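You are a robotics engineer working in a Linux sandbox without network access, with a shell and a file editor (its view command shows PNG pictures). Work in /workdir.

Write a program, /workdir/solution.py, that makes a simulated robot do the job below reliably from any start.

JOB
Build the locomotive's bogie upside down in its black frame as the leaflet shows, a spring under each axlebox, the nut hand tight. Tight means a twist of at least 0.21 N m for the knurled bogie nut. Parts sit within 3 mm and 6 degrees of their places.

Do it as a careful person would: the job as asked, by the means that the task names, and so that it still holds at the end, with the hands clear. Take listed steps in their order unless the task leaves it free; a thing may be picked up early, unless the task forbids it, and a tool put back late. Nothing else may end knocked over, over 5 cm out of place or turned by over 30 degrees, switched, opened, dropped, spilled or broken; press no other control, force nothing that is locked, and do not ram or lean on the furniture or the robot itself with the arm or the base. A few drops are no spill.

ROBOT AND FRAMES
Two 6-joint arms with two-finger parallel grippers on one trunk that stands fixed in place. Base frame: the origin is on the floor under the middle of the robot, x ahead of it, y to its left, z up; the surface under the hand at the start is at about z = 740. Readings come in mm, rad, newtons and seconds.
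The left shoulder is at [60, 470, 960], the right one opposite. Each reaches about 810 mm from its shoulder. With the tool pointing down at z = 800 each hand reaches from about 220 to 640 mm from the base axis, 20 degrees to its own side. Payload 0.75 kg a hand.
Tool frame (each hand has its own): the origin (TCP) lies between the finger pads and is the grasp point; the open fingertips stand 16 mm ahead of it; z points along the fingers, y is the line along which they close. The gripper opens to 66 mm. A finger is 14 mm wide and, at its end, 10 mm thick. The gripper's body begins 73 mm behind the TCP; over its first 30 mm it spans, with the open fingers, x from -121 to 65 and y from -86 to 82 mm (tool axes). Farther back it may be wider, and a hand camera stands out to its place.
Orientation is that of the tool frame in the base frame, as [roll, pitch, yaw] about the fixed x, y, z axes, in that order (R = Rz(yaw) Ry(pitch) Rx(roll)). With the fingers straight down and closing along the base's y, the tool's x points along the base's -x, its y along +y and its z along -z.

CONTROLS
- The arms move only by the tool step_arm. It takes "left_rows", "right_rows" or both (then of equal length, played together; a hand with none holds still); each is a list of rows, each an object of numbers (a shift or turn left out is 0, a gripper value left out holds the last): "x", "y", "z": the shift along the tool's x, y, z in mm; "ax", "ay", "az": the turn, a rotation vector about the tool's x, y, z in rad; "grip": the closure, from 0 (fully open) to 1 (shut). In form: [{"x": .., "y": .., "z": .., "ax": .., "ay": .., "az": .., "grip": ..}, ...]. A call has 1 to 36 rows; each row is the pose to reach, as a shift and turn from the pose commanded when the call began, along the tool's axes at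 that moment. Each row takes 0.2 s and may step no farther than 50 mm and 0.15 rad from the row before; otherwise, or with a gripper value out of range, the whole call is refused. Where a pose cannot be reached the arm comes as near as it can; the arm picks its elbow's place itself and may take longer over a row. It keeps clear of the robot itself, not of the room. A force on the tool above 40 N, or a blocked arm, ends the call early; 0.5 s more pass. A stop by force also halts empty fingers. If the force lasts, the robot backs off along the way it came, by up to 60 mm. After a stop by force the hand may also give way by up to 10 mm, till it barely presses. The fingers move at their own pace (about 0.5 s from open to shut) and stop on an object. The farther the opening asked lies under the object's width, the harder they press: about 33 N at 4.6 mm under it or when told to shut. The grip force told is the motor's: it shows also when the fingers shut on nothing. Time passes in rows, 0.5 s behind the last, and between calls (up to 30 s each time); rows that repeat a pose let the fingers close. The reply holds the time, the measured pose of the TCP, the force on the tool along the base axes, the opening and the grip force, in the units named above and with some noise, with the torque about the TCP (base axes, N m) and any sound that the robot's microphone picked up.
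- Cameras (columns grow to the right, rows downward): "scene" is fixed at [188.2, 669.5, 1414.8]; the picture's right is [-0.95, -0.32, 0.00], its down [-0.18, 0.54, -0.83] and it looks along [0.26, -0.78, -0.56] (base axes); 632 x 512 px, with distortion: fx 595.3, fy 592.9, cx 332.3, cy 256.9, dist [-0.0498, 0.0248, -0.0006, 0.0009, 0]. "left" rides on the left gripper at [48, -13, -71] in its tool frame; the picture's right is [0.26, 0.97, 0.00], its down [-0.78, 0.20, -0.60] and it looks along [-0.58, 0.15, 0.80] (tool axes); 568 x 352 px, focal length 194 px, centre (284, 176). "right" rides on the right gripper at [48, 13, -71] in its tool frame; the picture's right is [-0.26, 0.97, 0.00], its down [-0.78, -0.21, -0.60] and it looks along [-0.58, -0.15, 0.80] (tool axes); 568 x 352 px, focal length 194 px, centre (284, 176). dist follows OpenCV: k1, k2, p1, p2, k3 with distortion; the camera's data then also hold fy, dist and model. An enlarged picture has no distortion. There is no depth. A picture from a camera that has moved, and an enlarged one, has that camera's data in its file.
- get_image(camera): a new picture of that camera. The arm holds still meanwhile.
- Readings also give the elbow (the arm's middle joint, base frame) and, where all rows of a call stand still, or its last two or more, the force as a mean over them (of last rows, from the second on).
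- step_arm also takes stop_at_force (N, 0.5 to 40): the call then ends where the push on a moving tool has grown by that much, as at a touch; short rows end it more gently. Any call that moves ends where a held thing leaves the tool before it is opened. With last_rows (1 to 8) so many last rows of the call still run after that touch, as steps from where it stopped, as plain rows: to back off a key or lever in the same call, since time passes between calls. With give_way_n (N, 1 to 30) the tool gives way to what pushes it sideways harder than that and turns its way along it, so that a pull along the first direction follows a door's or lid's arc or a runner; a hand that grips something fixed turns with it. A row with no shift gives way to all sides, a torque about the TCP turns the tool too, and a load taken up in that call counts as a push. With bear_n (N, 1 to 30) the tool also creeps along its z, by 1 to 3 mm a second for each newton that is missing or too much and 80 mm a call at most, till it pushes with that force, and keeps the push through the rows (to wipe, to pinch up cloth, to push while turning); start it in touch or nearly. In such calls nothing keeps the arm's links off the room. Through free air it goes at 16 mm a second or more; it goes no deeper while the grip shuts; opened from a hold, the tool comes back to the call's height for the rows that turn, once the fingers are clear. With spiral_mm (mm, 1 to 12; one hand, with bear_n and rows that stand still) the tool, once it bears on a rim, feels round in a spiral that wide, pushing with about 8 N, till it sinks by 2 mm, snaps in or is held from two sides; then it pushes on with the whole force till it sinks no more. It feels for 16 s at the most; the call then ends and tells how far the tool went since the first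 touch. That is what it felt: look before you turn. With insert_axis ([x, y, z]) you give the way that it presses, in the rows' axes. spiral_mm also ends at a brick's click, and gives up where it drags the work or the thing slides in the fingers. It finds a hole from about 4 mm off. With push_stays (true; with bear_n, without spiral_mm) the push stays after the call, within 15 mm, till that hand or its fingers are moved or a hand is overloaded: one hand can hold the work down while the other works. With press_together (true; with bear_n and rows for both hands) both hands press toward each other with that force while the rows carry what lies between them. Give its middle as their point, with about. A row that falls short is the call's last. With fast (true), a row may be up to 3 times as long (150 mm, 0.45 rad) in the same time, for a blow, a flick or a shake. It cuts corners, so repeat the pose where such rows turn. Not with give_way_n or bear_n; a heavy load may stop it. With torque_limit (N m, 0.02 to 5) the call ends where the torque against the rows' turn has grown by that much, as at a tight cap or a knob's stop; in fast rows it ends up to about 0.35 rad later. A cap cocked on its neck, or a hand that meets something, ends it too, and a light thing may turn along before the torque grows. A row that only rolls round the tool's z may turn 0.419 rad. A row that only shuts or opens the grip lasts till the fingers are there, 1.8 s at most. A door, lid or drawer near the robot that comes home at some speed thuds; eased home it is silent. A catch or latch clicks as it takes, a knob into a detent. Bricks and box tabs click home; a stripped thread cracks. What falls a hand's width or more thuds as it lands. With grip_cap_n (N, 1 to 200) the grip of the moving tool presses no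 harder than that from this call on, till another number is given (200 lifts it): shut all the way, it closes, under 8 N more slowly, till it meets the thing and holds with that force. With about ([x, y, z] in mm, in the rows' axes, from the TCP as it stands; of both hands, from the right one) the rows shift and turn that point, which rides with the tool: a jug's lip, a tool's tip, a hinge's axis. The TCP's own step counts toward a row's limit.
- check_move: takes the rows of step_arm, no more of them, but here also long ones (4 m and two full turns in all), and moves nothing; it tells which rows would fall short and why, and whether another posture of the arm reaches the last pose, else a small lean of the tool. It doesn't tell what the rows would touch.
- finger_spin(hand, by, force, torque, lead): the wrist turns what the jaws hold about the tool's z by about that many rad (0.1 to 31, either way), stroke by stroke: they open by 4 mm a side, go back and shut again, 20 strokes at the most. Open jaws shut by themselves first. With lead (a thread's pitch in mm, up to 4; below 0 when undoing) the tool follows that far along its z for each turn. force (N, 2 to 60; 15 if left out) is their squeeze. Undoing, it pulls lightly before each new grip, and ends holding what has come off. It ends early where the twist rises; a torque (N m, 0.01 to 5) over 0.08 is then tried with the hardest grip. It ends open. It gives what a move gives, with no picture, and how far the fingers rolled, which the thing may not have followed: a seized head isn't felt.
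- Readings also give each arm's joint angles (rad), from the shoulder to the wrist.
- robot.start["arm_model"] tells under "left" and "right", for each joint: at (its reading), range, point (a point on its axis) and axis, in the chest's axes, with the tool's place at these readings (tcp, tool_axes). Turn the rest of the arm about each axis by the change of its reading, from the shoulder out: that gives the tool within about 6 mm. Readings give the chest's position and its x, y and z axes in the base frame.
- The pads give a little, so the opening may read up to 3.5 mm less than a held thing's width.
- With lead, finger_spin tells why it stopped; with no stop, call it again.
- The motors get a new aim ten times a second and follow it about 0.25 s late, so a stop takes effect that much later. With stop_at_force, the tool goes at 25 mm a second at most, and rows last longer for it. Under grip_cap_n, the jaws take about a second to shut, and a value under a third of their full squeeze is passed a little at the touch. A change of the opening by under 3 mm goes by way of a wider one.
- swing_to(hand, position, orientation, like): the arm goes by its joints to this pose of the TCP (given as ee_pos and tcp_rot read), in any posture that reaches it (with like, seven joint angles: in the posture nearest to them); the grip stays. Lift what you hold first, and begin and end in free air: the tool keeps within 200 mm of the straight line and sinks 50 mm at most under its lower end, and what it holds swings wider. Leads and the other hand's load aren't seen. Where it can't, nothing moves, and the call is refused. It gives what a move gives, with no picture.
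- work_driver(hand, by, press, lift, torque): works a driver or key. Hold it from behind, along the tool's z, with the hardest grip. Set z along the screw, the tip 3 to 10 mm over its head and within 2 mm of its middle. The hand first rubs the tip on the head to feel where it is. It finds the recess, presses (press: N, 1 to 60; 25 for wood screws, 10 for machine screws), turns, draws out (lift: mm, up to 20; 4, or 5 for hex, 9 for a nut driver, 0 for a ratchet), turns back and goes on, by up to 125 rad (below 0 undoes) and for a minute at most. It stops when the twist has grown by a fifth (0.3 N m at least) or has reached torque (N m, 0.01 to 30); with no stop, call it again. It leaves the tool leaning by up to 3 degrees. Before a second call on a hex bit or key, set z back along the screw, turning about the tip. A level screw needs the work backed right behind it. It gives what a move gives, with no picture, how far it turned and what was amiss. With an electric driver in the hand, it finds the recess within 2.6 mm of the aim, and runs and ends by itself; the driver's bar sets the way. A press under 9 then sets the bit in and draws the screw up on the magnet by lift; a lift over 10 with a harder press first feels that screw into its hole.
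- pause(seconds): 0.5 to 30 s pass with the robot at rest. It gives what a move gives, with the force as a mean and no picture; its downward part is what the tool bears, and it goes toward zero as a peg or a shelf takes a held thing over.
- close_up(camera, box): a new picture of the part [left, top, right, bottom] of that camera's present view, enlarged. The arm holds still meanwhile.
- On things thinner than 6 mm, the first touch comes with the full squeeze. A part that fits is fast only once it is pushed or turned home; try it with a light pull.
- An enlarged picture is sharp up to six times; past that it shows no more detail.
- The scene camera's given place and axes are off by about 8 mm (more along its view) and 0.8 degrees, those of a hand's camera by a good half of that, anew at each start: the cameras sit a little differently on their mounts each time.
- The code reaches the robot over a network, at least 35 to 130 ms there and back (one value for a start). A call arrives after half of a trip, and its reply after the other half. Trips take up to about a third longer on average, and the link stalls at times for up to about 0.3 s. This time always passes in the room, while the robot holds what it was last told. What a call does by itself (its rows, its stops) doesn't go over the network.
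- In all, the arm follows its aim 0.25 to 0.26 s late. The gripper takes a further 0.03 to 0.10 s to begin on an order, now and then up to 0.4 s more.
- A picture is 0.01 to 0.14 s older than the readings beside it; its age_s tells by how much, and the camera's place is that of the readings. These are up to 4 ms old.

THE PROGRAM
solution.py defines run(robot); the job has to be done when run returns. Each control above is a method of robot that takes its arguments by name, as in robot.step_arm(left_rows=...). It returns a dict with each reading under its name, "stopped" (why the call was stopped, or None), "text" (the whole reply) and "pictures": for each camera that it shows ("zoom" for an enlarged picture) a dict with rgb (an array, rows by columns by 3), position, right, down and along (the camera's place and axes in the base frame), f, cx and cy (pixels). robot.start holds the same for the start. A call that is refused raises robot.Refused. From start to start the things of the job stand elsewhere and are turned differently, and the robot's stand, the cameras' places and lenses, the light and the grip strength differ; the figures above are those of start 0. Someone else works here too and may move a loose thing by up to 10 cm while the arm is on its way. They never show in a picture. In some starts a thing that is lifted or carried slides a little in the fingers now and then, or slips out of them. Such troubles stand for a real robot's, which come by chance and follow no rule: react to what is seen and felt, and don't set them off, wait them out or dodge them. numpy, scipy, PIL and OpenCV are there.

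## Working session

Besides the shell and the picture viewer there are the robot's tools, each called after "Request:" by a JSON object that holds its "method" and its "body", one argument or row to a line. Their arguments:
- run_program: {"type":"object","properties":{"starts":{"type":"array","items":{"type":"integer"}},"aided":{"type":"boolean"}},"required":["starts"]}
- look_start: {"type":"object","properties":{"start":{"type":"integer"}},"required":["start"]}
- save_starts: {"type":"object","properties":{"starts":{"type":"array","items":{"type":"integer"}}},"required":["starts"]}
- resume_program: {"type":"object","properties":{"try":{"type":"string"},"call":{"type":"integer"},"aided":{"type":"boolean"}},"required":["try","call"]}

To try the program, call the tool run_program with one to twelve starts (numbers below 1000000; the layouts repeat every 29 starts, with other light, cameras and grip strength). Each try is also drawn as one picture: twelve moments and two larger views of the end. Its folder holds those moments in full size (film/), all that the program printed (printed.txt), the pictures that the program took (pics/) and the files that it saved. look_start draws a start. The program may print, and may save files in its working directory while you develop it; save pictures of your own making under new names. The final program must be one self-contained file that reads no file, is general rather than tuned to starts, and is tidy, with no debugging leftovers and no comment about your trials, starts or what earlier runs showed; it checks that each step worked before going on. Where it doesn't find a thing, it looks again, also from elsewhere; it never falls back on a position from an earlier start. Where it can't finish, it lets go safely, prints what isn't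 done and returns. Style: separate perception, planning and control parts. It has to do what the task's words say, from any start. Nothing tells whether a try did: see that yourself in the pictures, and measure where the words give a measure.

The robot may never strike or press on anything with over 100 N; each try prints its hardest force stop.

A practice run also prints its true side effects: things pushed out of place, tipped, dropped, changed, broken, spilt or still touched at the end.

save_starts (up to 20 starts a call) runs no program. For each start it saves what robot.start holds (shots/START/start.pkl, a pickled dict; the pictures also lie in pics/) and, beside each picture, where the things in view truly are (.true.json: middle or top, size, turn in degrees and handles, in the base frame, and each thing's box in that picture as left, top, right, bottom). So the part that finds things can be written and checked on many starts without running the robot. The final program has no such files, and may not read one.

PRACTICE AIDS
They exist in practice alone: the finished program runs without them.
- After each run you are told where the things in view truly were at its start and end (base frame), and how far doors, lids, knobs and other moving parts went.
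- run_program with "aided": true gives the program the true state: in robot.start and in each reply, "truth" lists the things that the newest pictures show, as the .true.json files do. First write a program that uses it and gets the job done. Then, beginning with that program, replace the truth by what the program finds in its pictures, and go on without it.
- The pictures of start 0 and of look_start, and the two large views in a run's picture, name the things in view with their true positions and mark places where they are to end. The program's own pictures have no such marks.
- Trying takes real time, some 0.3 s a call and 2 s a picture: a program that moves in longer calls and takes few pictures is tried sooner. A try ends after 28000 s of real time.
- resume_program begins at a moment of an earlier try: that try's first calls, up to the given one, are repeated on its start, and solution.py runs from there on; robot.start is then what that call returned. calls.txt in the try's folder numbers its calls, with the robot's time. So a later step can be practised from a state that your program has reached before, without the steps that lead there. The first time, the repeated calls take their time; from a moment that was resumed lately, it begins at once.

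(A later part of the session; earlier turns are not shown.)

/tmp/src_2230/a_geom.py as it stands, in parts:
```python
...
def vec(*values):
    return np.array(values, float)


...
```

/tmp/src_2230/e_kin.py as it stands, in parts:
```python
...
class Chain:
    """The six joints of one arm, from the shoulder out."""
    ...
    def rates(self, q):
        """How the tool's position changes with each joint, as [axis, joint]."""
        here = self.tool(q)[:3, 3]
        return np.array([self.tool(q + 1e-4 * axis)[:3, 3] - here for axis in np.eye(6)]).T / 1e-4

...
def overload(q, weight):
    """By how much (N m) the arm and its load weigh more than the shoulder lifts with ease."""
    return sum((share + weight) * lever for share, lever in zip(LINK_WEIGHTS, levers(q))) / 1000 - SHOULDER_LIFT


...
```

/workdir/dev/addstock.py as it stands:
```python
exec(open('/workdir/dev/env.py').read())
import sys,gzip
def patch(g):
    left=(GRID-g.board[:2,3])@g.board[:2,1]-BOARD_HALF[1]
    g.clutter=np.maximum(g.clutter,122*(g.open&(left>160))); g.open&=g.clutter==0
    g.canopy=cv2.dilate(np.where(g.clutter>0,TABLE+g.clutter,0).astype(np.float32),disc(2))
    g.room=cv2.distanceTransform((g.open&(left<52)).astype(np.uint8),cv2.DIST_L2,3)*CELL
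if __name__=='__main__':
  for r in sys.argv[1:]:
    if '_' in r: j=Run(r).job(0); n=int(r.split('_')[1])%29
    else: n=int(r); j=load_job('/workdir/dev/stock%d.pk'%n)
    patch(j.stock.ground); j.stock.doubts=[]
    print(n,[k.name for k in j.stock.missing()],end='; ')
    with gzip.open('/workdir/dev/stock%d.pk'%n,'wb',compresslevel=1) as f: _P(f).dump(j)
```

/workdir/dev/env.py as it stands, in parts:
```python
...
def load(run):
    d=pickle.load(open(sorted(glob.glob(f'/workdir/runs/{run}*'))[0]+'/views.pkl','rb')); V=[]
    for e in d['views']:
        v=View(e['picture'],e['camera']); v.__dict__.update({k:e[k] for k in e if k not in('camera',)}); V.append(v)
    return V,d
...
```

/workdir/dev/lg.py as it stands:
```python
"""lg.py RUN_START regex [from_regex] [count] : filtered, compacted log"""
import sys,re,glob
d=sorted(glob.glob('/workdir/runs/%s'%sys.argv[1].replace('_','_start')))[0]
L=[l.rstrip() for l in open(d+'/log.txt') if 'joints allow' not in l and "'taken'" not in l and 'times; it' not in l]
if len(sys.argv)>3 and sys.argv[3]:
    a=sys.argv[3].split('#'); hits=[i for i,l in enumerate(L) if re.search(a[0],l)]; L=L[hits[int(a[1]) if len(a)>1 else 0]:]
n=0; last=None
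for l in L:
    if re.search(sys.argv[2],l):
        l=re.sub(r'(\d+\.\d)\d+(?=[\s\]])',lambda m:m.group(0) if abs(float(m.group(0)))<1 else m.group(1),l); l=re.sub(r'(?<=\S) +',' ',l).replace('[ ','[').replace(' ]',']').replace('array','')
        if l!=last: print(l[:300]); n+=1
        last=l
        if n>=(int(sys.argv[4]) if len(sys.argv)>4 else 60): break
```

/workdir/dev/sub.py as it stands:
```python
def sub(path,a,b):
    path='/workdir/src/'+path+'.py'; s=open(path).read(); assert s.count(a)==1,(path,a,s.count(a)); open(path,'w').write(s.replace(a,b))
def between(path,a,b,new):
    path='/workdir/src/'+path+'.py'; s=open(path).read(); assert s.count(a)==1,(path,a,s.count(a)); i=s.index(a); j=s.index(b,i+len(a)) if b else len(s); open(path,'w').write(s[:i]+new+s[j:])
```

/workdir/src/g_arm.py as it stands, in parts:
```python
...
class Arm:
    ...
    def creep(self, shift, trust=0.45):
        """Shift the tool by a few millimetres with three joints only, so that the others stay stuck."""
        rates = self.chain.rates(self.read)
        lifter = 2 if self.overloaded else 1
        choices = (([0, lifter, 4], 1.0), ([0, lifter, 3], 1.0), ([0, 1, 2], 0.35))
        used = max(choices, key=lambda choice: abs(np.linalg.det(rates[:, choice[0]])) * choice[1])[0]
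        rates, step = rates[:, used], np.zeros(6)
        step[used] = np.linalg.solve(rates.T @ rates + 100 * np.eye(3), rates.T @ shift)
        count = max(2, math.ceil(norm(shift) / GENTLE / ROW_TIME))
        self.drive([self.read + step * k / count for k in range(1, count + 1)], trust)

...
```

Request:
{"method": "run_program", "body": {
  "starts": [20,21,22,23,24,25,26,27,28]
}}

```text
start 20: the program ran to its end; ended at 912 s after 555 calls; force stops 22, the hardest at 40 N; side effects: bg wheels1 is still touched; picture: runs/054_start20/film.png
truly, at the start (base frame, mm): bogie frame middle [461.0, -400.0, 779.0], turned -163.0 degrees; bogie spring middle [340.0, 260.0, 747.0], turned -146.0 degrees; bronze axlebox middle [641.0, 182.0, 749.0], turned -112.0 degrees; bogie spring middle [439.0, 103.0, 757.0], turned 15.0 degrees; bronze axlebox middle [325.0, -143.0, 751.0], turned -178.0 degrees; bogie spring middle [397.0, -159.0, 747.0], turned 51.0 degrees; bronze axlebox middle [565.0, -169.0, 751.0], turned 163.0 degrees; bogie spring middle [414.0, 161.0, 757.0], turned -108.0 degrees; bronze axlebox middle [503.0, -124.0, 761.0], turned -87.0 degrees; wheel set middle [534.0, 245.0, 782.0], turned 175.0 degrees; wheel set middle [545.0, 64.0, 791.0], turned -90.0 degrees; keep plate middle [525.0, -50.0, 764.0], turned 0.0 degrees; thick washer middle [387.0, -45.0, 760.0], turned -90.0 degrees; knurled bogie nut middle [416.0, -115.0, 759.0], turned -177.0 degrees; bogie parts board middle [487.0, 45.0, 766.0], turned -90.0 degrees; whistle disc middle [509.0, 343.0, 758.0], turned -90.0 degrees
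truly, at the end (base frame, mm): bogie frame middle [461.0, -400.0, 779.0], turned -163.0 degrees; bogie spring middle [412.0, -447.0, 761.0], turned 81.0 degrees; bronze axlebox middle [412.0, -447.0, 779.0], turned 17.0 degrees; bogie spring middle [527.0, -411.0, 761.0], turned -73.0 degrees; bronze axlebox middle [509.0, -354.0, 779.0], turned -163.0 degrees; bronze axlebox middle [394.0, -389.0, 779.0], turned -163.0 degrees; bogie spring middle [394.0, -389.0, 761.0], turned 162.0 degrees; bronze axlebox middle [527.0, -411.0, 779.0], turned -163.0 degrees; wheel set middle [426.0, 140.0, 789.0], turned 177.0 degrees; wheel set middle [528.0, 50.0, 791.0], turned -93.0 degrees; keep plate middle [562.0, -201.0, 744.0], turned 0.0 degrees; thick washer middle [370.0, -51.0, 760.0], turned -93.0 degrees; knurled bogie nut middle [395.0, -122.0, 759.0], turned -180.0 degrees; bogie parts board middle [474.0, 33.0, 766.0], turned -93.0 degrees; bogie leaflet middle [768.0, -76.0, 873.0], turned -84.0 degrees; whistle disc middle [509.0, 343.0, 758.0], turned -90.0 degrees
Not done: the wheel set could not be fitted. Still to be fitted: wheel set, wheel set, keep plate, washer, nut
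While withdrawing: stopped in row 3 (right hand): the force on the tool passed its limit at 40 N (the readings are from after the stop); the commanded pose is now the measured one
While withdrawing: stopped in row 3 (right hand): the force on the tool passed its limit at 40 N (the readings are from after the stop); the commanded pose is now the measured one
While withdrawing: stopped in row 3 (right hand): the force on the tool passed its limit at 40 N (the readings are from after the stop); the commanded pose is now the measured one
While withdrawing: stopped in row 3 (right hand): the force on the tool passed its limit at 40 N (the readings are from after the stop); the commanded pose is now the measured one

start 21: the program ran to its end; ended at 711 s after 475 calls; force stops 22, the hardest at 40 N; side effects: bg wheels1 is still touched; picture: runs/054_start21/film.png
truly, at the start (base frame, mm): bogie frame middle [411.0, -365.0, 779.0], turned -141.0 degrees; bogie spring middle [355.0, -153.0, 746.0], turned 179.0 degrees; bronze axlebox middle [339.0, 254.0, 751.0], turned 0.0 degrees; bogie spring middle [393.0, -189.0, 747.0], turned 161.0 degrees; bronze axlebox middle [279.0, 191.0, 749.0], turned 138.0 degrees; bogie spring middle [505.0, -151.0, 746.0], turned 179.0 degrees; bronze axlebox middle [353.0, -243.0, 751.0], turned 51.0 degrees; bogie spring middle [352.0, -182.0, 747.0], turned -78.0 degrees; bronze axlebox middle [375.0, 77.0, 761.0], turned 65.0 degrees; wheel set middle [552.0, 201.0, 783.0], turned 100.0 degrees; wheel set middle [495.0, 64.0, 791.0], turned -90.0 degrees; keep plate middle [475.0, -50.0, 764.0], turned 0.0 degrees; thick washer middle [337.0, -45.0, 760.0], turned -90.0 degrees; knurled bogie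 nut middle [271.0, -126.0, 749.0], turned -67.0 degrees; bogie parts board middle [437.0, 45.0, 766.0], turned -90.0 degrees; green t-shirt middle [457.0, -609.0, 773.0]
truly, at the end (base frame, mm): bogie frame middle [408.0, -366.0, 779.0], turned -141.0 degrees; bronze axlebox middle [380.0, -427.0, 779.0], turned 39.0 degrees; bronze axlebox middle [342.0, -380.0, 779.0], turned 39.0 degrees; bronze axlebox middle [435.0, -305.0, 779.0], turned 39.0 degrees; bronze axlebox middle [473.0, -352.0, 779.0], turned 38.0 degrees; wheel set middle [545.0, 193.0, 783.0], turned 101.0 degrees; wheel set middle [482.0, 53.0, 791.0], turned -91.0 degrees; keep plate middle [466.0, -61.0, 764.0], turned 0.0 degrees; thick washer middle [328.0, -55.0, 760.0], turned -90.0 degrees; knurled bogie nut middle [271.0, -126.0, 749.0], turned -67.0 degrees; bogie parts board middle [429.0, 34.0, 766.0], turned -91.0 degrees; valve bonnet middle [463.0, 465.0, 768.0], turned -90.0 degrees; pivot pin middle [460.0, 530.0, 761.0], turned -90.0 degrees; whistle disc middle [459.0, 343.0, 758.0], turned -90.0 degrees; whistle bowl middle [527.0, 345.0, 799.0], turned -90.0 degrees; copper washer middle [463.0, 400.0, 759.0], turned -90.0 degrees
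Not done: the wheel set could not be fitted. Still to be fitted: wheel set, wheel set, keep plate, washer, nut
While withdrawing: stopped in row 4 (right hand): the force on the tool passed its limit at 40 N (the readings are from after the stop); the commanded pose is now the measured one
While withdrawing: stopped in row 3 (right hand): the force on the tool passed its limit at 40 N (the readings are from after the stop); the commanded pose is now the measured one
While withdrawing: stopped in row 3 (right hand): the force on the tool passed its limit at 40 N (the readings are from after the stop); the commanded pose is now the measured one
While withdrawing: stopped in row 4 (right hand): the force on the tool passed its limit at 40 N (the readings are from after the stop); the commanded pose is now the measured one

start 22: the program ran to its end; ended at 1495 s after 924 calls; force stops 16, the hardest at 40 N; side effects: none; picture: runs/054_start22/film.png
truly, at the start (base frame, mm): bogie frame middle [540.0, -313.0, 779.0], turned 9.0 degrees; bogie spring middle [413.0, 38.0, 757.0], turned -47.0 degrees; bronze axlebox middle [445.0, -180.0, 761.0], turned 158.0 degrees; bogie spring middle [428.0, -13.0, 757.0], turned 91.0 degrees; bronze axlebox middle [377.0, 111.0, 749.0], turned 124.0 degrees; bogie spring middle [382.0, -59.0, 747.0], turned -168.0 degrees; bronze axlebox middle [528.0, 35.0, 761.0], turned 115.0 degrees; bogie spring middle [443.0, 109.0, 757.0], turned 31.0 degrees; bronze axlebox middle [380.0, -9.0, 751.0], turned -32.0 degrees; wheel set middle [608.0, 145.0, 784.0], turned -170.0 degrees; wheel set middle [623.0, -3.0, 789.0], turned 88.0 degrees; keep plate middle [575.0, -100.0, 764.0], turned 0.0 degrees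; thick washer middle [437.0, -95.0, 760.0], turned -90.0 degrees; knurled bogie nut middle [556.0, -415.0, 749.0], turned -6.0 degrees; bogie parts board middle [537.0, -5.0, 766.0], turned -90.0 degrees; whistle disc middle [559.0, 293.0, 758.0], turned -90.0 degrees
truly, at the end (base frame, mm): bogie frame middle [539.0, -314.0, 779.0], turned 9.0 degrees; bogie spring middle [475.0, -295.0, 761.0], turned -123.0 degrees; bronze axlebox middle [594.0, -274.0, 779.0], turned -171.0 degrees; bronze axlebox middle [475.0, -294.0, 779.0], turned 9.0 degrees; bronze axlebox middle [485.0, -353.0, 779.0], turned -171.0 degrees; bogie spring middle [485.0, -353.0, 761.0], turned -65.0 degrees; wheel set middle [599.0, -304.0, 784.0], turned 9.0 degrees; wheel set middle [480.0, -323.0, 784.0], turned 9.0 degrees; keep plate middle [539.0, -314.0, 796.0], turned 9.0 degrees; thick washer middle [539.0, -314.0, 802.0], turned -124.0 degrees; knurled bogie nut middle [539.0, -314.0, 813.0], turned -55.0 degrees; pivot pin middle [560.0, 480.0, 761.0], turned -90.0 degrees; valve bonnet middle [563.0, 415.0, 768.0], turned -90.0 degrees; green t-shirt middle [557.0, -659.0, 773.0]; whistle parts board middle [599.0, 465.0, 753.0], turned -90.0 degrees; spacer sleeve middle [633.0, 430.0, 771.0], turned -90.0 degrees
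The bogie is built and its nut is tight.

start 23: the program ran to its end; ended at 1504 s after 876 calls; force stops 17, the hardest at 40 N; side effects: none; picture: runs/054_start23/film.png
truly, at the start (base frame, mm): bogie frame middle [529.0, -271.0, 779.0], turned -24.0 degrees; bogie spring middle [344.0, 31.0, 746.0], turned -90.0 degrees; bronze axlebox middle [411.0, 177.0, 761.0], turned 85.0 degrees; bogie spring middle [644.0, 117.0, 747.0], turned -56.0 degrees; bronze axlebox middle [588.0, -170.0, 751.0], turned 18.0 degrees; bogie spring middle [443.0, 189.0, 757.0], turned 134.0 degrees; bronze axlebox middle [374.0, 246.0, 749.0], turned -178.0 degrees; bogie spring middle [367.0, -235.0, 747.0], turned 170.0 degrees; bronze axlebox middle [383.0, -179.0, 751.0], turned -179.0 degrees; wheel set middle [582.0, 208.0, 787.0], turned -49.0 degrees; wheel set middle [545.0, 65.0, 791.0], turned -90.0 degrees; keep plate middle [525.0, -50.0, 764.0], turned 0.0 degrees; thick washer middle [387.0, -45.0, 760.0], turned -90.0 degrees; knurled bogie nut middle [326.0, 139.0, 749.0], turned 15.0 degrees; bogie parts board middle [487.0, 45.0, 766.0], turned -90.0 degrees; whistle disc middle [509.0, 343.0, 758.0], turned -90.0 degrees
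truly, at the end (base frame, mm): bogie frame middle [529.0, -271.0, 779.0], turned -24.0 degrees; bronze axlebox middle [572.0, -322.0, 779.0], turned -24.0 degrees; bronze axlebox middle [486.0, -220.0, 779.0], turned -24.0 degrees; bogie spring middle [572.0, -323.0, 761.0], turned 36.0 degrees; bronze axlebox middle [596.0, -268.0, 779.0], turned -24.0 degrees; bogie spring middle [463.0, -275.0, 761.0], turned -78.0 degrees; bronze axlebox middle [462.0, -274.0, 779.0], turned 156.0 degrees; wheel set middle [473.0, -248.0, 784.0], turned 156.0 degrees; wheel set middle [583.0, -296.0, 784.0], turned 156.0 degrees; keep plate middle [530.0, -271.0, 796.0], turned -24.0 degrees; thick washer middle [529.0, -271.0, 802.0], turned -113.0 degrees; knurled bogie nut middle [529.0, -271.0, 813.0], turned -74.0 degrees; valve bonnet middle [513.0, 465.0, 768.0], turned -90.0 degrees; pivot pin middle [510.0, 530.0, 761.0], turned -90.0 degrees; copper washer middle [513.0, 400.0, 759.0], turned -90.0 degrees; green t-shirt middle [507.0, -609.0, 773.0]
The bogie is built and its nut is tight.

start 24: the program ran to its end; ended at 894 s after 578 calls; force stops 22, the hardest at 40 N; side effects: bg wheels1 is still touched; picture: runs/054_start24/film.png
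truly, at the start (base frame, mm): bogie frame middle [457.0, -347.0, 779.0], turned 84.0 degrees; bogie spring middle [377.0, 172.0, 757.0], turned 12.0 degrees; bronze axlebox middle [475.0, 211.0, 751.0], turned 172.0 degrees; bogie spring middle [321.0, 87.0, 747.0], turned 175.0 degrees; bronze axlebox middle [395.0, -204.0, 749.0], turned 108.0 degrees; bogie spring middle [342.0, -179.0, 747.0], turned -13.0 degrees; bronze axlebox middle [327.0, -47.0, 749.0], turned -33.0 degrees; bogie spring middle [428.0, 137.0, 757.0], turned 7.0 degrees; bronze axlebox middle [516.0, -164.0, 761.0], turned 18.0 degrees; wheel set middle [588.0, 159.0, 784.0], turned 92.0 degrees; wheel set middle [545.0, 14.0, 791.0], turned -90.0 degrees; keep plate middle [525.0, -100.0, 764.0], turned 0.0 degrees; thick washer middle [387.0, -95.0, 760.0], turned -90.0 degrees; knurled bogie nut middle [332.0, 32.0, 749.0], turned 36.0 degrees; bogie parts board middle [487.0, -5.0, 766.0], turned -90.0 degrees; whistle disc middle [509.0, 293.0, 758.0], turned -90.0 degrees
truly, at the end (base frame, mm): bogie frame middle [457.0, -348.0, 779.0], turned 84.0 degrees; bogie spring middle [481.0, -410.0, 761.0], turned 68.0 degrees; bronze axlebox middle [480.0, -411.0, 779.0], turned 84.0 degrees; bronze axlebox middle [493.0, -291.0, 779.0], turned 84.0 degrees; bronze axlebox middle [433.0, -285.0, 779.0], turned 84.0 degrees; bogie spring middle [421.0, -405.0, 761.0], turned 31.0 degrees; bronze axlebox middle [421.0, -404.0, 779.0], turned 84.0 degrees; wheel set middle [587.0, 159.0, 784.0], turned 96.0 degrees; wheel set middle [535.0, 9.0, 791.0], turned -91.0 degrees; keep plate middle [519.0, -106.0, 764.0], turned -1.0 degrees; thick washer middle [381.0, -99.0, 760.0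], turned -91.0 degrees; knurled bogie nut middle [332.0, 32.0, 749.0], turned 36.0 degrees; bogie parts board middle [482.0, -10.0, 766.0], turned -91.0 degrees; whistle disc middle [509.0, 293.0, 758.0], turned -90.0 degrees; whistle bowl middle [577.0, 295.0, 799.0], turned -90.0 degrees; bogie leaflet middle [779.0, -178.0, 873.0], turned -82.0 degrees
Not done: the wheel set could not be fitted. Still to be fitted: wheel set, wheel set, keep plate, washer, nut
While withdrawing: stopped in row 4 (right hand): the force on the tool passed its limit at 40 N (the readings are from after the stop); the commanded pose is now the measured one
While withdrawing: stopped in row 4 (right hand): the force on the tool passed its limit at 40 N (the readings are from after the stop); the commanded pose is now the measured one
While withdrawing: stopped in row 3 (right hand): the force on the tool passed its limit at 40 N (the readings are from after the stop); the commanded pose is now the measured one
While withdrawing: stopped in row 5 (right hand): the force on the tool passed its limit at 40 N (the readings are from after the stop); the commanded pose is now the measured one

start 25: the program ran to its end; ended at 819 s after 524 calls; force stops 22, the hardest at 40 N; side effects: bg wheels1 is still touched; bg wheels1 does not stay where it was left; picture: runs/054_start25/film.png
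truly, at the start (base frame, mm): bogie frame middle [386.0, -386.0, 779.0], turned -51.0 degrees; bogie spring middle [405.0, -194.0, 746.0], turned 180.0 degrees; bronze axlebox middle [281.0, 208.0, 751.0], turned 105.0 degrees; bogie spring middle [328.0, 201.0, 747.0], turned 10.0 degrees; bronze axlebox middle [599.0, 159.0, 749.0], turned 120.0 degrees; bogie spring middle [511.0, -193.0, 746.0], turned 1.0 degrees; bronze axlebox middle [285.0, -126.0, 751.0], turned -171.0 degrees; bogie spring middle [332.0, -140.0, 757.0], turned 39.0 degrees; bronze axlebox middle [463.0, -200.0, 756.0], turned -94.0 degrees; wheel set middle [472.0, 205.0, 779.0], turned 88.0 degrees; wheel set middle [495.0, 14.0, 791.0], turned -90.0 degrees; keep plate middle [475.0, -100.0, 764.0], turned 0.0 degrees; thick washer middle [337.0, -95.0, 760.0], turned -90.0 degrees; knurled bogie nut middle [345.0, 61.0, 759.0], turned 178.0 degrees; bogie parts board middle [437.0, -5.0, 766.0], turned -90.0 degrees; whistle disc middle [459.0, 293.0, 758.0], turned -90.0 degrees
truly, at the end (base frame, mm): bogie frame middle [386.0, -386.0, 779.0], turned -51.0 degrees; bogie spring middle [372.0, -320.0, 761.0], turned 103.0 degrees; bronze axlebox middle [401.0, -451.0, 779.0], turned -51.0 degrees; bogie spring middle [447.0, -414.0, 761.0], turned -88.0 degrees; bronze axlebox middle [447.0, -414.0, 779.0], turned 129.0 degrees; bogie spring middle [400.0, -452.0, 761.0], turned -83.0 degrees; bronze axlebox middle [325.0, -357.0, 779.0], turned 129.0 degrees; bogie spring middle [325.0, -358.0, 761.0], turned -59.0 degrees; bronze axlebox middle [372.0, -320.0, 779.0], turned -51.0 degrees; wheel set middle [472.0, 205.0, 779.0], turned 88.0 degrees; wheel set middle [492.0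, -13.0, 823.0], turned -97.0 degrees; keep plate middle [475.0, -100.0, 764.0], turned 0.0 degrees; thick washer middle [337.0, -95.0, 760.0], turned -90.0 degrees; knurled bogie nut middle [345.0, 61.0, 759.0], turned 178.0 degrees; bogie parts board middle [437.0, -5.0, 766.0], turned -90.0 degrees; bogie leaflet middle [713.0, -190.0, 873.0], turned -96.0 degrees
Not done: the wheel set could not be fitted. Still to be fitted: wheel set, wheel set, keep plate, washer, nut
While withdrawing: stopped in row 3 (right hand): the force on the tool passed its limit at 40 N (the readings are from after the stop); the commanded pose is now the measured one
While withdrawing: stopped in row 6 (right hand): the force on the tool passed its limit at 40 N (the readings are from after the stop); the commanded pose is now the measured one
While withdrawing: stopped in row 6 (right hand): the force on the tool passed its limit at 40 N (the readings are from after the stop); the commanded pose is now the measured one
While withdrawing: stopped in row 6 (right hand): the force on the tool passed its limit at 40 N (the readings are from after the stop); the commanded pose is now the measured one

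start 26: the program ran to its end; ended at 870 s after 552 calls; force stops 22, the hardest at 40 N; side effects: bg wheels1 is still touched; picture: runs/054_start26/film.png
truly, at the start (base frame, mm): bogie frame middle [450.0, -330.0, 779.0], turned -16.0 degrees; bogie spring middle [346.0, 235.0, 747.0], turned 8.0 degrees; bronze axlebox middle [283.0, -32.0, 751.0], turned -96.0 degrees; bogie spring middle [280.0, 180.0, 747.0], turned 139.0 degrees; bronze axlebox middle [335.0, -163.0, 751.0], turned 53.0 degrees; bogie spring middle [292.0, 138.0, 747.0], turned -143.0 degrees; bronze axlebox middle [277.0, 105.0, 749.0], turned -107.0 degrees; bogie spring middle [323.0, -119.0, 757.0], turned -126.0 degrees; bronze axlebox middle [322.0, 194.0, 761.0], turned -11.0 degrees; wheel set middle [521.0, 283.0, 779.0], turned 91.0 degrees; wheel set middle [495.0, 64.0, 791.0], turned -90.0 degrees; keep plate middle [475.0, -50.0, 764.0], turned 0.0 degrees; thick washer middle [337.0, -45.0, 760.0], turned -90.0 degrees; knurled bogie nut middle [486.0, -150.0, 749.0], turned -131.0 degrees; bogie parts board middle [437.0, 45.0, 766.0], turned -90.0 degrees; whistle disc middle [459.0, 343.0, 758.0], turned -90.0 degrees
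truly, at the end (base frame, mm): bogie frame middle [449.0, -330.0, 779.0], turned -17.0 degrees; bogie spring middle [515.0, -319.0, 761.0], turned -38.0 degrees; bronze axlebox middle [400.0, -284.0, 779.0], turned 163.0 degrees; bronze axlebox middle [382.0, -342.0, 779.0], turned -17.0 degrees; bogie spring middle [400.0, -284.0, 761.0], turned 80.0 degrees; bronze axlebox middle [515.0, -319.0, 779.0], turned -17.0 degrees; wheel set middle [521.0, 283.0, 779.0], turned 91.0 degrees; wheel set middle [471.0, 39.0, 791.0], turned -91.0 degrees; keep plate middle [455.0, -74.0, 764.0], turned -1.0 degrees; thick washer middle [317.0, -67.0, 760.0], turned -91.0 degrees; bogie parts board middle [418.0, 20.0, 766.0], turned -91.0 degrees; bogie leaflet middle [733.0, -89.0, 873.0], turned -98.0 degrees; valve bonnet middle [463.0, 465.0, 768.0], turned -90.0 degrees; pivot pin middle [460.0, 530.0, 761.0], turned -90.0 degrees; copper washer middle [463.0, 400.0, 759.0], turned -90.0 degrees; whistle disc middle [459.0, 343.0, 758.0], turned -90.0 degrees
Not done: the wheel set could not be fitted. Still to be fitted: wheel set, wheel set, keep plate, washer, nut
While withdrawing: stopped in row 4 (right hand): the force on the tool passed its limit at 40 N (the readings are from after the stop); the commanded pose is now the measured one
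While withdrawing: stopped in row 4 (right hand): the force on the tool passed its limit at 40 N (the readings are from after the stop); the commanded pose is now the measured one
While withdrawing: stopped in row 4 (right hand): the force on the tool passed its limit at 40 N (the readings are from after the stop); the commanded pose is now the measured one
While withdrawing: stopped in row 4 (right hand): the force on the tool passed its limit at 40 N (the readings are from after the stop); the commanded pose is now the measured one

start 27: the program ran to its end; ended at 885 s after 542 calls; force stops 0; side effects: none; picture: runs/054_start27/film.png
truly, at the start (base frame, mm): bogie frame middle [481.0, -375.0, 779.0], turned 111.0 degrees; bogie spring middle [379.0, 65.0, 747.0], turned -13.0 degrees; bronze axlebox middle [543.0, 178.0, 751.0], turned 146.0 degrees; bogie spring middle [405.0, 106.0, 757.0], turned 67.0 degrees; bronze axlebox middle [653.0, 147.0, 751.0], turned -139.0 degrees; bogie spring middle [410.0, -246.0, 747.0], turned 28.0 degrees; bronze axlebox middle [462.0, 63.0, 761.0], turned 139.0 degrees; bogie spring middle [438.0, -182.0, 757.0], turned 102.0 degrees; bronze axlebox middle [379.0, -30.0, 749.0], turned -65.0 degrees; wheel set middle [595.0, 69.0, 791.0], turned -90.0 degrees; wheel set middle [595.0, -36.0, 791.0], turned -90.0 degrees; keep plate middle [575.0, -150.0, 764.0], turned 0.0 degrees; thick washer middle [437.0, -145.0, 760.0], turned -90.0 degrees; knurled bogie nut middle [389.0, -138.0, 750.0], turned -6.0 degrees; bogie parts board middle [537.0, -55.0, 766.0], turned -90.0 degrees; whistle disc middle [559.0, 243.0, 758.0], turned -90.0 degrees
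truly, at the end (base frame, mm): bogie frame middle [481.0, -375.0, 779.0], turned 111.0 degrees; bogie spring middle [475.0, -441.0, 761.0], turned -126.0 degrees; bronze axlebox middle [475.0, -441.0, 779.0], turned -69.0 degrees; bogie spring middle [531.0, -420.0, 761.0], turned -112.0 degrees; bronze axlebox middle [653.0, 147.0, 751.0], turned -139.0 degrees; bronze axlebox middle [488.0, -308.0, 779.0], turned 111.0 degrees; bronze axlebox middle [431.0, -330.0, 779.0], turned 111.0 degrees; wheel set middle [595.0, 69.0, 791.0], turned -90.0 degrees; wheel set middle [595.0, -36.0, 791.0], turned -90.0 degrees; keep plate middle [575.0, -150.0, 764.0], turned 0.0 degrees; thick washer middle [437.0, -145.0, 760.0], turned -90.0 degrees; knurled bogie nut middle [389.0, -138.0, 750.0], turned -5.0 degrees; pivot pin middle [560.0, 430.0, 761.0], turned -90.0 degrees; valve bonnet middle [563.0, 365.0, 768.0], turned -90.0 degrees; whistle parts board middle [599.0, 415.0, 753.0], turned -90.0 degrees; copper washer middle [563.0, 300.0, 759.0], turned -90.0 degrees
Not done: the axlebox could not be fitted. Still to be fitted: axlebox, wheel set, wheel set, keep plate, washer, nut

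start 28: the program ran to its end; ended at 785 s after 518 calls; force stops 22, the hardest at 40 N; side effects: bg wheels1 is still touched; picture: runs/054_start28/film.png
truly, at the start (base frame, mm): bogie frame middle [415.0, -285.0, 779.0], turned -154.0 degrees; bogie spring middle [328.0, -87.0, 747.0], turned 118.0 degrees; bronze axlebox middle [475.0, 158.0, 761.0], turned 26.0 degrees; bogie spring middle [335.0, 207.0, 747.0], turned 80.0 degrees; bronze axlebox middle [496.0, -120.0, 761.0], turned -138.0 degrees; bogie spring middle [635.0, 153.0, 747.0], turned -13.0 degrees; bronze axlebox middle [466.0, 245.0, 751.0], turned 89.0 degrees; bogie spring middle [317.0, 249.0, 747.0], turned -141.0 degrees; bronze axlebox middle [366.0, -114.0, 761.0], turned -90.0 degrees; wheel set middle [572.0, 277.0, 779.0], turned 81.0 degrees; wheel set middle [545.0, 64.0, 791.0], turned -90.0 degrees; keep plate middle [525.0, -50.0, 764.0], turned 0.0 degrees; thick washer middle [387.0, -45.0, 760.0], turned -90.0 degrees; knurled bogie nut middle [319.0, -44.0, 749.0], turned 89.0 degrees; bogie parts board middle [487.0, 45.0, 766.0], turned -90.0 degrees; whistle disc middle [509.0, 343.0, 758.0], turned -90.0 degrees
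truly, at the end (base frame, mm): bogie frame middle [414.0, -285.0, 779.0], turned -154.0 degrees; bogie spring middle [455.0, -231.0, 761.0], turned 128.0 degrees; bronze axlebox middle [347.0, -284.0, 779.0], turned 26.0 degrees; bogie spring middle [481.0, -286.0, 761.0], turned -46.0 degrees; bronze axlebox middle [481.0, -286.0, 779.0], turned -154.0 degrees; bronze axlebox middle [373.0, -338.0, 779.0], turned 26.0 degrees; bogie spring middle [347.0, -284.0, 761.0], turned 154.0 degrees; bronze axlebox middle [455.0, -232.0, 779.0], turned -154.0 degrees; wheel set middle [572.0, 277.0, 779.0], turned 81.0 degrees; wheel set middle [509.0, 26.0, 792.0], turned -90.0 degrees; keep plate middle [494.0, -88.0, 764.0], turned -1.0 degrees; thick washer middle [355.0, -82.0, 760.0], turned -91.0 degrees; knurled bogie nut middle [306.0, -46.0, 749.0], turned 73.0 degrees; bogie parts board middle [456.0, 7.0, 766.0], turned -91.0 degrees; valve bonnet middle [513.0, 465.0, 768.0], turned -90.0 degrees; pivot pin middle [510.0, 530.0, 761.0], turned -90.0 degrees
Not done: the wheel set could not be fitted. Still to be fitted: wheel set, wheel set, keep plate, washer, nut
While withdrawing: stopped in row 4 (right hand): the force on the tool passed its limit at 40 N (the readings are from after the stop); the commanded pose is now the measured one
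While withdrawing: stopped in row 4 (right hand): the force on the tool passed its limit at 40 N (the readings are from after the stop); the commanded pose is now the measured one
While withdrawing: stopped in row 4 (right hand): the force on the tool passed its limit at 40 N (the readings are from after the stop); the commanded pose is now the measured one
While withdrawing: stopped in row 4 (right hand): the force on the tool passed its limit at 40 N (the readings are from after the stop); the commanded pose is now the measured one
```

```bash
cd /workdir; for s in 21 25; do echo == $s; grep -A32 -m1 'PLAN wheel set right' runs/054_start$s/log.txt | grep -v 'view\|ease' | cut -c1-190; done; echo; grep -A36 -m1 'PLAN wheel set right' runs/053_start19/log.txt | grep -v 'view\|ease' | cut -c1-190
```

```text
== 21
PLAN wheel set right seat  [498.75  64.12 792.53] [ 457.59 -328.46  791.01] cost 3.43 lean [46.41 14.65] 13.0 27.0 33.0 [0. 0. 6.] t 657.4 cpu 79.0
      rows 437 right 2  [ 423.81 -423.32  848.25] 13.1
      rows 438 right 25  [ 458.91 -331.87  856.74] 13.1
  frame 0.69 1088 [ 0.14  1.04 -0.21  0.45 -0.02 -0.26] z 740.9
      rows 440 right 2  [ 459.14 -329.82  856.92] 39.3
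      rows 441 right 28  [496.62  49.6  875.03] 39.3
  sight 0.62 False [499.93  65.01 791.62] [ 1.19  0.9  -0.91] 
  adapt [ 1.19  0.9  -0.91 -0.01 -2.21 -0.48] [0.06] 16.84
      rows 443 right 2  [499.87  48.62 875.52] 27.3
      rows 444 right 8  [497.01  53.91 804.14] 27.3
      rows 445 right 2  [497.64  62.14 802.02] 27.3
      rows 446 right 2  [497.75  61.93 797.9 ] 27.3
      rows 447 right 2  [498.84  61.73 797.82] 27.3
      rows 448 right 2  [498.84  60.56 796.26] 27.3
      rows 449 right 2  [498.85  60.83 796.31] 12.4
  grip 0.56 12.4 13.0 [ 0.54 -0.1   0.61  0.34 -2.46 -1.93]
      rows 450 right 2  [498.75  60.85 796.33] 12.4
      rows 451 right 2  [498.64  61.43 796.62] 12.4
      rows 452 right 2  [494.35  61.1  796.46] 12.4
    heave [ 4.4  -0.25  9.87] [21.1, 21.7, -21.3]
      rows 453 right 2  [497.13  61.44 799.94] 12.4
    heave [ 1.62 -0.59  6.39] [13.8, 14.6, -19.2]
  !! 454 step_arm stopped in row 2 (right hand): the force on the tool passed its limit at 40 {}
      rows 454 right 2 STOP [495.64  61.04 798.33] 12.4
TROUBLE stopped in row 2 (right hand): the force on the tool passed its limit at 40 N (the readings are from after the stop); the commanded pose is now the measured one
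  !! 455 step_arm stopped in row 4 (right hand): the force on the tool passed its limit at 40 {}
      rows 455 right 6 STOP [493.55  61.07 796.85] 12.4
== 25
PLAN wheel set right seat  [495.4   12.4  789.45] [ 345.12 -343.7   787.53] cost 2.38 lean [30.75  6.91] 13.0 27.0 33.0 [0. 0. 6.] t 761.8 cpu 78.7
      rows 489 right 2  [ 428.53 -444.98  850.07] 13.4
      rows 490 right 29  [ 345.16 -344.86  853.18] 13.4
  frame 0.78 1084 [ 1.    2.52  0.57  0.74 -0.31 -0.04] z 738.2
      rows 492 right 2  [ 344.54 -344.16  852.8 ] 39.1
      rows 493 right 22  [490.97  -0.74 865.94] 39.1
  sight 0.75 False [495.97  11.1  788.75] [ 0.58 -1.3  -0.71] 
  adapt [ 0.58 -1.3  -0.71 -0.01 -1.33  0.09] [0.06] 17.53
      rows 495 right 2  [491.35   1.23 867.17] 27.0
      rows 496 right 8  [494.73   5.21 802.43] 27.0
      rows 497 right 2  [496.68  10.47 801.34] 27.0
      rows 498 right 2  [494.41   8.44 797.77] 27.0
      rows 499 right 2  [495.76   7.92 793.16] 27.0
      rows 500 right 2  [495.86   9.54 794.04] 12.5
  grip -0.72 12.5 13.0 [ 0.76  1.42  0.16  0.51 -0.62 -0.08]
      rows 501 right 2  [496.6    9.24 794.47] 12.5
      rows 502 right 2  [501.51  11.47 801.28] 12.5
  !! 503 step_arm stopped in row 2 (right hand): the force on the tool passed its limit at 40 {}
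      rows 503 right 2 STOP [498.13   9.24 796.94] 12.5
TROUBLE stopped in row 2 (right hand): the force on the tool passed its limit at 40 N (the readings are from after the stop); the commanded pose is now the measured one
  !! 504 step_arm stopped in row 5 (right hand): the force on the tool passed its limit at 40 {}
      rows 504 right 6 STOP [496.97   8.63 798.07] 12.5
TROUBLE stopped in row 5 (right hand): the force on the tool passed its limit at 40 N (the readings are from after the stop); the commanded pose is now the measured one
  !! 505 step_arm stopped in row 6 (right hand): the force on the tool passed its limit at 40 {}
      rows 505 right 6 STOP [494.78   7.72 800.28] 12.5
TROUBLE stopped in row 6 (right hand): the force on the tool passed its limit at 40 N (the readings are from after the stop); the commanded pose is now the measured one
  !! 506 step_arm stopped in row 5 (right hand): the force on the tool passed its limit at 40 {}
      rows 506 right 6 STOP [492.69   7.93 800.42] 12.5

PLAN wheel set right table  [497.08  58.45 791.12] [ 480. -400.  779.] cost 3.41 lean [46.98 15.  ] 13.0 27.0 33.0 [0. 0. 6.] t 330.3 cpu 58.3
      rows 192 right 2  [ 350.84 -199.92  846.21] 38.9
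      rows 193 right 18  [492.03  42.29 868.47] 38.9
  sight 0.7 False [497.32  59.56 790.76] [ 0.24  1.11 -0.36] true [496.56  57.71 791.  ] tilt 10
  adapt [ 0.24  1.11 -0.36  0.    0.13 -0.09] [0.06] 16.03
      rows 195 right 2  [492.27  43.73 869.57] 26.6
      rows 196 right 8  [494.38  48.88 803.8 ] 26.6
      rows 197 right 2  [494.97  56.47 799.19] 26.6
      rows 198 right 2  [495.27  56.67 795.48] 26.6
      rows 199 right 2  [495.54  54.87 793.84] 26.6
      rows 200 right 2  [494.97  56.9  795.26] 12.5
  grip -1.02 12.5 13.0 [-0.71  1.4   0.4   0.52 -2.2  -1.64]
      rows 201 right 2  [495.1   56.88 795.33] 12.5
      rows 202 right 2  [497.58  57.   797.85] 12.5
      rows 203 right 2  [495.04  54.47 801.46] 12.5
    heave [0.05 2.41 3.87] [0.9, 1.3, -13.1]
      rows 204 right 2  [496.27  58.08 808.67] 12.5
    heave [-1.18 -1.2  -3.34] [-1.1, 1.0, -10.5]
      rows 205 right 15  [518.03  79.3  905.91] 12.5
  hoist [518.03  79.3  905.91] [0.81 0.96 0.77 0.48 0.65 0.61] 1.95 [-7.5, -7.0, -9.0]
      rows 206 right 28  [319.7  -92.62 896.58] 12.6
  hoist [319.7  -92.62 896.58] [ 0.81  0.99  0.75  0.48  2.1  -0.09] 0.04 [-14.6, -15.1, -3.2]
      rows 207 right 16  [ 318.    -90.13 1054.52] 12.5
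  hoist [ 318.    -90.13 1054.52] [ 0.82  0.66  0.71  0.49  2.09 -0.09] -0.81 [7.6, 9.6, -6.3]
      rows 208 right 14  [ 295.65 -100.53  924.98] 12.5
  hoist [ 295.65 -100.53  924.98] [ 0.81  0.67  1.18  0.48  1.78 -0.1 ] -1.0 [2.0, 2.2, 0.1]
      rows 209 right 23  [ 474.22 -399.13  801.31] 12.5
  held 0.54 295 [-2.44  0.06  3.08  0.01  2.73  0.05] true-fit [ 1.8  -1.92  0.67] tilt 34/4
      rows 211 right 3  [ 474.31 -397.91  797.17] 12.5
      rows 212 right 2  [ 472.5  -399.25  790.02] 12.5
      rows 213 right 2  [ 473.33 -399.25  787.12] 12.5
```

```bash
cd /workdir && cat > dev/lags.py <<'E'
import pickle,sys,numpy as np
np.set_printoptions(precision=3,suppress=True,linewidth=200)
r,a,b=sys.argv[1],int(sys.argv[2]),int(sys.argv[3])
f=open('/workdir/runs/%s_start%s/lags.pks'%tuple(r.split('_')),'rb')
while True:
    try: x=pickle.load(f)
    except EOFError: break
    if a<=x[1]<=b: print(x[1],'read',x[2],'lag',((x[3]-x[2])*1000).round().astype(int),x[4].astype(int),x[9])
E
python3 dev/lags.py 054_21 448 460; python3 dev/lags.py 054_25 498 510; python3 dev/lags.py 053_19 199 205; for s in 20 22 23 24 26 28; do echo == $s; grep -B6 -m1 'force on the tool' runs/054_start$s/log.txt | cut -c1-110; done
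```

```text
448 read [0.808 0.989 1.097 0.793 0.348 0.339] lag [ -1  -1   9  29   1 -29] [1 1 0 0 1 0] [-1.7, -2.5, 4.0]
452 read [0.812 0.981 1.112 0.814 0.348 0.319] lag [ -5 -61   7   9  -4  -9] [0 1 1 0 0 0] [21.1, 21.7, -21.3]
453 read [0.811 0.98  1.104 0.798 0.348 0.333] lag [ -3 -63  -5  26  -4 -22] [1 1 1 0 0 0] [13.8, 14.6, -19.2]
498 read [0.747 0.934 1.042 0.457 0.696 0.617] lag [-2  0 -5 10  5 -8] [1 1 0 0 1 0] [-4.7, -3.6, 2.9]
499 read [0.744 0.947 1.032 0.46  0.698 0.615] lag [  1  -8   4   7 -11  -5] [0 1 0 0 1 0] [-1.0, -1.9, 2.9]
199 read [0.83  0.972 1.14  0.805 0.288 0.221] lag [ -2   2   3  15  -7 -13] [1 0 0 0 1 0] [-10.8, -8.4, 5.6]
203 read [0.812 0.97  1.108 0.808 0.376 0.22 ] lag [ -2 -40 -16  14  -2 -12] [1 0 1 0 1 0] [0.9, 1.3, -13.1]
204 read [0.812 0.969 1.089 0.802 0.391 0.227] lag [ -2 -39  -7  19  -6 -19] [0 0 1 0 1 0] [-1.1, 1.0, -10.5]
205 read [0.812 0.96  0.767 0.476 0.652 0.61 ] lag [ -2 -29  -8   7 -11  -2] [0 0 1 1 1 1] [-7.5, -7.0, -9.0]
== 20
      rows 530 right 2  [544.45  54.93 795.01] 12.3
      rows 531 right 2  [545.49  54.97 796.33] 12.3
      rows 532 right 2  [545.11  53.78 795.31] 12.3
    heave [-0.66  1.15  9.71] [19.9, 14.1, -22.4]
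      rows 533 right 2  [543.78  53.83 795.07] 12.3
    heave [0.67 1.1  9.95] [17.5, 13.0, -22.7]
  !! 534 step_arm stopped in row 2 (right hand): the force on the tool passed its limit at 40 {}
== 22
      rows 466 left 2  [613.24 156.63 790.36] 12.8
  grip -0.05 12.8 13.0 [ 0.36  0.01  1.27 -0.   -1.42 -0.36]
      rows 467 left 2  [613.14 156.63 790.45] 12.8
      rows 468 left 2  [612.86 155.91 790.76] 12.7
      rows 469 left 2  [612.42 157.19 790.46] 12.7
    heave [ 0.72 -0.57 10.  ] [26.6, -14.2, -17.8]
  !! 470 step_arm stopped in row 2 (left hand): the force on the tool passed its limit at 40  {}
== 23
      rows 598 left 2  [548.89  71.25 795.83] 12.4
  grip 1.14 12.4 13.0 [ 1.17 -0.39  0.76 -0.87 -0.75 -0.06]
      rows 599 left 2  [548.88  71.26 795.91] 12.4
      rows 600 left 2  [547.97  71.22 797.01] 12.4
      rows 601 left 2  [550.69  70.88 799.9 ] 12.4
    heave [-1.8   0.38  6.02] [17.5, -16.5, -15.1]
  !! 602 step_arm stopped in row 2 (left hand): the force on the tool passed its limit at 40  {}
== 24
      rows 553 right 2  [545.82  18.07 793.34] 27.1
    ease [-1.66  0.47 -2.15] [ 0.12 -0.55  0.6 ] [-12.8, -9.9, 5.2] 0
      rows 554 right 2  [545.09  19.79 794.09] 12.7
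  grip -0.6 12.7 13.0 [-0.86  2.28  0.14 -0.13 -2.4  -1.68]
      rows 555 right 2  [545.4   19.57 794.06] 12.7
      rows 556 right 2  [546.79  19.61 795.06] 12.7
  !! 557 step_arm stopped in row 2 (right hand): the force on the tool passed its limit at 40 {}
== 26
      rows 527 right 2  [506.68  61.26 792.62] 27.0
    ease [-1.2  -0.23  0.  ] [ 0.58 -0.22  0.68] [-8.5, -8.7, 4.8] 0
      rows 528 right 2  [505.69  63.09 793.66] 12.3
  grip -0.68 12.3 13.0 [-1.57  2.05  0.37  0.55 -1.97 -1.21]
      rows 529 right 2  [505.66  63.22 793.58] 12.3
      rows 530 right 2  [507.17  63.16 794.5 ] 12.3
  !! 531 step_arm stopped in row 2 (right hand): the force on the tool passed its limit at 40 {}
== 28
      rows 493 right 2  [545.56  54.65 795.34] 12.4
  grip 0.34 12.4 13.0 [ 1.61  0.01  2.43  1.46 -2.63 -2.28]
      rows 494 right 2  [545.71  54.82 795.91] 12.4
      rows 495 right 2  [546.45  54.72 796.7 ] 12.4
      rows 496 right 2  [545.46  55.   796.11] 12.4
    heave [ 0.25 -0.17  9.8 ] [21.8, 16.2, -18.9]
  !! 497 step_arm stopped in row 2 (right hand): the force on the tool passed its limit at 40 {}
```

```bash
cd /workdir && python3 dev/lg.py 054_27 'PLAN|TROUBLE|!!|END|ASTRAY|BARRED|LOST|DRAG|drag|^stock' | cut -c1-200 | tail -22; python3 dev/addstock.py 054_20 054_21 054_22 054_23 054_24 054_25 054_26 054_27 054_28; for s in 20 21 22 23 24 25 26 28; do echo == $s; python3 dev/lg.py 054_$s 'TROUBLE|DRAGGED|PRESSED|ASTRAY|BARRED|LOST|UNSEAT|FINISHED' | grep -v 'torque\|force on' | cut -c1-100 | tr '\n' ';'; done
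```

```text
  drag? parts board [7.5 -12.9 0.] 0 12.58
  drag? parts board [12.9 -7.5 0.] 0 inf
  drag? parts board [-0. -29. 0.] 0 6.02
  drag? parts board [14.5 -25.1 0.] 0 6.02
  drag? parts board [25.1 -14.5 0.] 0 8.81
  drag? parts board [-12.9 -7.5 0.] 1 7.77
  drag? parts board [-7.5 -12.9 0.] 1 11.71
  drag? parts board [-25.1 -14.5 0.] 1 7.97
  drag? parts board [-14.5 -25.1 0.] 1 6.72
DEAD END axlebox
stock [('wheel set', ([595.3 , -35.67, 790.3]), 0.57), ('keep plate', ([574.09, -150.74, 764.0]), 0.72), ('wheel set', ([593.83, 69.37, 791.3]), 0.64), ('washer', ([436.2 , -145.69, 760.0]), 0.88), ('
  drag? parts board [-0. -15. 0.] 0 7.03
  drag? parts board [7.5 -12.9 0.] 0 inf
  drag? parts board [12.9 -7.5 0.] 0 inf
  drag? parts board [-0. -29. 0.] 0 5.93
  drag? parts board [14.5 -25.1 0.] 0 7.11
  drag? parts board [25.1 -14.5 0.] 0 inf
  drag? parts board [-7.5 -12.9 0.] 1 6.96
  drag? parts board [-25.1 -14.5 0.] 1 7.81
  drag? parts board [-14.5 -25.1 0.] 1 6.94
DEAD END axlebox
END the axlebox could not be fitted
20 []; 21 []; 22 []; 23 []; 24 []; 25 []; 26 []; 27 []; 28 []; == 20
LOST axlebox [431.9 -31.8 759.3];FINISHED t 911.5 cpu 100.3;== 21
LOST spring [463.8 -207.6 747.];FINISHED t 711.3 cpu 80.2;== 22
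  BARRED 6.79;  BARRED 17.78;TROUBLE the nut needs another grasp;FINISHED t 1492.7 cpu 155.0;== 23
  BARRED 22.17;FINISHED t 1501.8 cpu 137.0;== 24
FINISHED t 893.8 cpu 98.3;== 25
TROUBLE right hand out of reach, approached as far as the arm can;FINISHED t 818.7 cpu 79.8;== 26
LOST spring [383.9 16.2 757.];FINISHED t 870.2 cpu 85.2;== 28
LOST axlebox [363.2 -117.8 761.0];FINISHED t 785.1 cpu 74.4;
```

```bash
cd /workdir && cat > /tmp/e.py <<'E'
exec(open('dev/sub.py').read())
sub('g_arm','''        rates = self.chain.rates(self.read)
        lifter = 2 if self.overloaded else 1
        choices = (([0, lifter, 4], 1.0), ([0, lifter, 3], 1.0), ([0, 1, 2], 0.35))
        used = max(choices, key=lambda choice: abs(np.linalg.det(rates[:, choice[0]])) * choice[1])[0]
''','''        rates = self.chain.rates(self.read)
        choices = [([0, 2, 4], 1), ([0, 2, 3], 1)] if self.overloaded else [([0, 1, 4], 1), ([0, 1, 3], 1), ([0, 1, 2], 0.3)]
        used = max(choices, key=lambda choice: abs(np.linalg.det(rates[:, choice[0]])) * choice[1])[0]
''')
E
python3 /tmp/e.py
cat > /tmp/c.py <<'E'
exec(open('/workdir/dev/env.py').read())
import glob
ch=Chain(vec(60,-470,960)); from collections import Counter
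C=Counter(); ex=[]
for p in sorted(glob.glob('/workdir/runs/05[0-4]_start*/lags.pks')):
    f=open(p,'rb')
    while True:
        try: x=pickle.load(f)
        except EOFError: break
        side,call,q,aim,moved,hd,load,trust,n,F=x
        if trust not in (0.45,0.9): continue
        r=ch.rates(q); d=lambda u:abs(np.linalg.det(r[:,u]))
        over=overload(q,load)>0.15
        w=max(d([0,2,4]),d([0,2,3])) if over else max(d([0,1,4]),d([0,1,3]))
        ratio=w/d([0,1,2])
        C[bool(over),load>2,round(min(ratio,1),1)]+=1
        if ratio<0.3 and (not over or ratio<0.12): ex.append((p[14:25],call,bool(over),round(ratio,2),q[2:5].round(2)))
print(sorted(C.items()))
last=None
for e in ex:
    if not last or e[0]!=last[0] or e[1]>last[1]+12: print(e)
    last=e
E
python3 /tmp/c.py; python3 dev/lg.py 054_25 '!!' | head -3 | cut -c1-250
```

```text
[((False, False, np.float64(0.0)), 2), ((False, False, np.float64(0.1)), 14), ((False, False, np.float64(0.2)), 4), ((False, False, np.float64(0.3)), 4), ((False, False, np.float64(0.4)), 14), ((False, False, np.float64(0.5)), 155), ((False, False, np.float64(0.6)), 1259), ((False, False, np.float64(0.7)), 1424), ((False, False, np.float64(0.8)), 1097), ((False, False, np.float64(0.9)), 742), ((False, False, np.float64(1.0)), 876), ((False, True, np.float64(0.4)), 15), ((False, True, np.float64(0.5)), 48), ((False, True, np.float64(0.6)), 234), ((False, True, np.float64(0.7)), 182), ((False, True, np.float64(0.8)), 126), ((False, True, np.float64(0.9)), 33), ((False, True, np.float64(1.0)), 11), ((True, True, np.float64(0.1)), 3), ((True, True, np.float64(0.2)), 22), ((True, True, np.float64(0.3)), 40), ((True, True, np.float64(0.4)), 34), ((True, True, np.float64(0.5)), 3), ((True, True, np.float64(0.6)), 8)]
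('050_start9/', 343, False, np.float64(0.14), array([2.08, 2.37, 0.44]))
('053_start15', 440, False, np.float64(0.2), array([2.  , 1.85, 0.52]))
('053_start17', 308, False, np.float64(0.09), array([1.98, 1.45, 0.14]))
('054_start23', 432, False, np.float64(0.3), array([ 2.18, -1.24,  0.66]))
('054_start24', 338, False, np.float64(0.12), array([ 2.24, -2.08,  0.36]))
('054_start28', 496, True, np.float64(0.11), array([0.98, 0.53, 0.19]))
  !! 315 step_arm None {'right hand out of reach, approached as far as the arm can': 'row 24 (row 24: joint 6 at its end (1 is at the shoulder); short by 1.0 mm and 0.052 rad)'}
  !! 503 step_arm stopped in row 2 (right hand): the force on the tool passed its limit at 40 {}
  !! 504 step_arm stopped in row 5 (right hand): the force on the tool passed its limit at 40 {}
```

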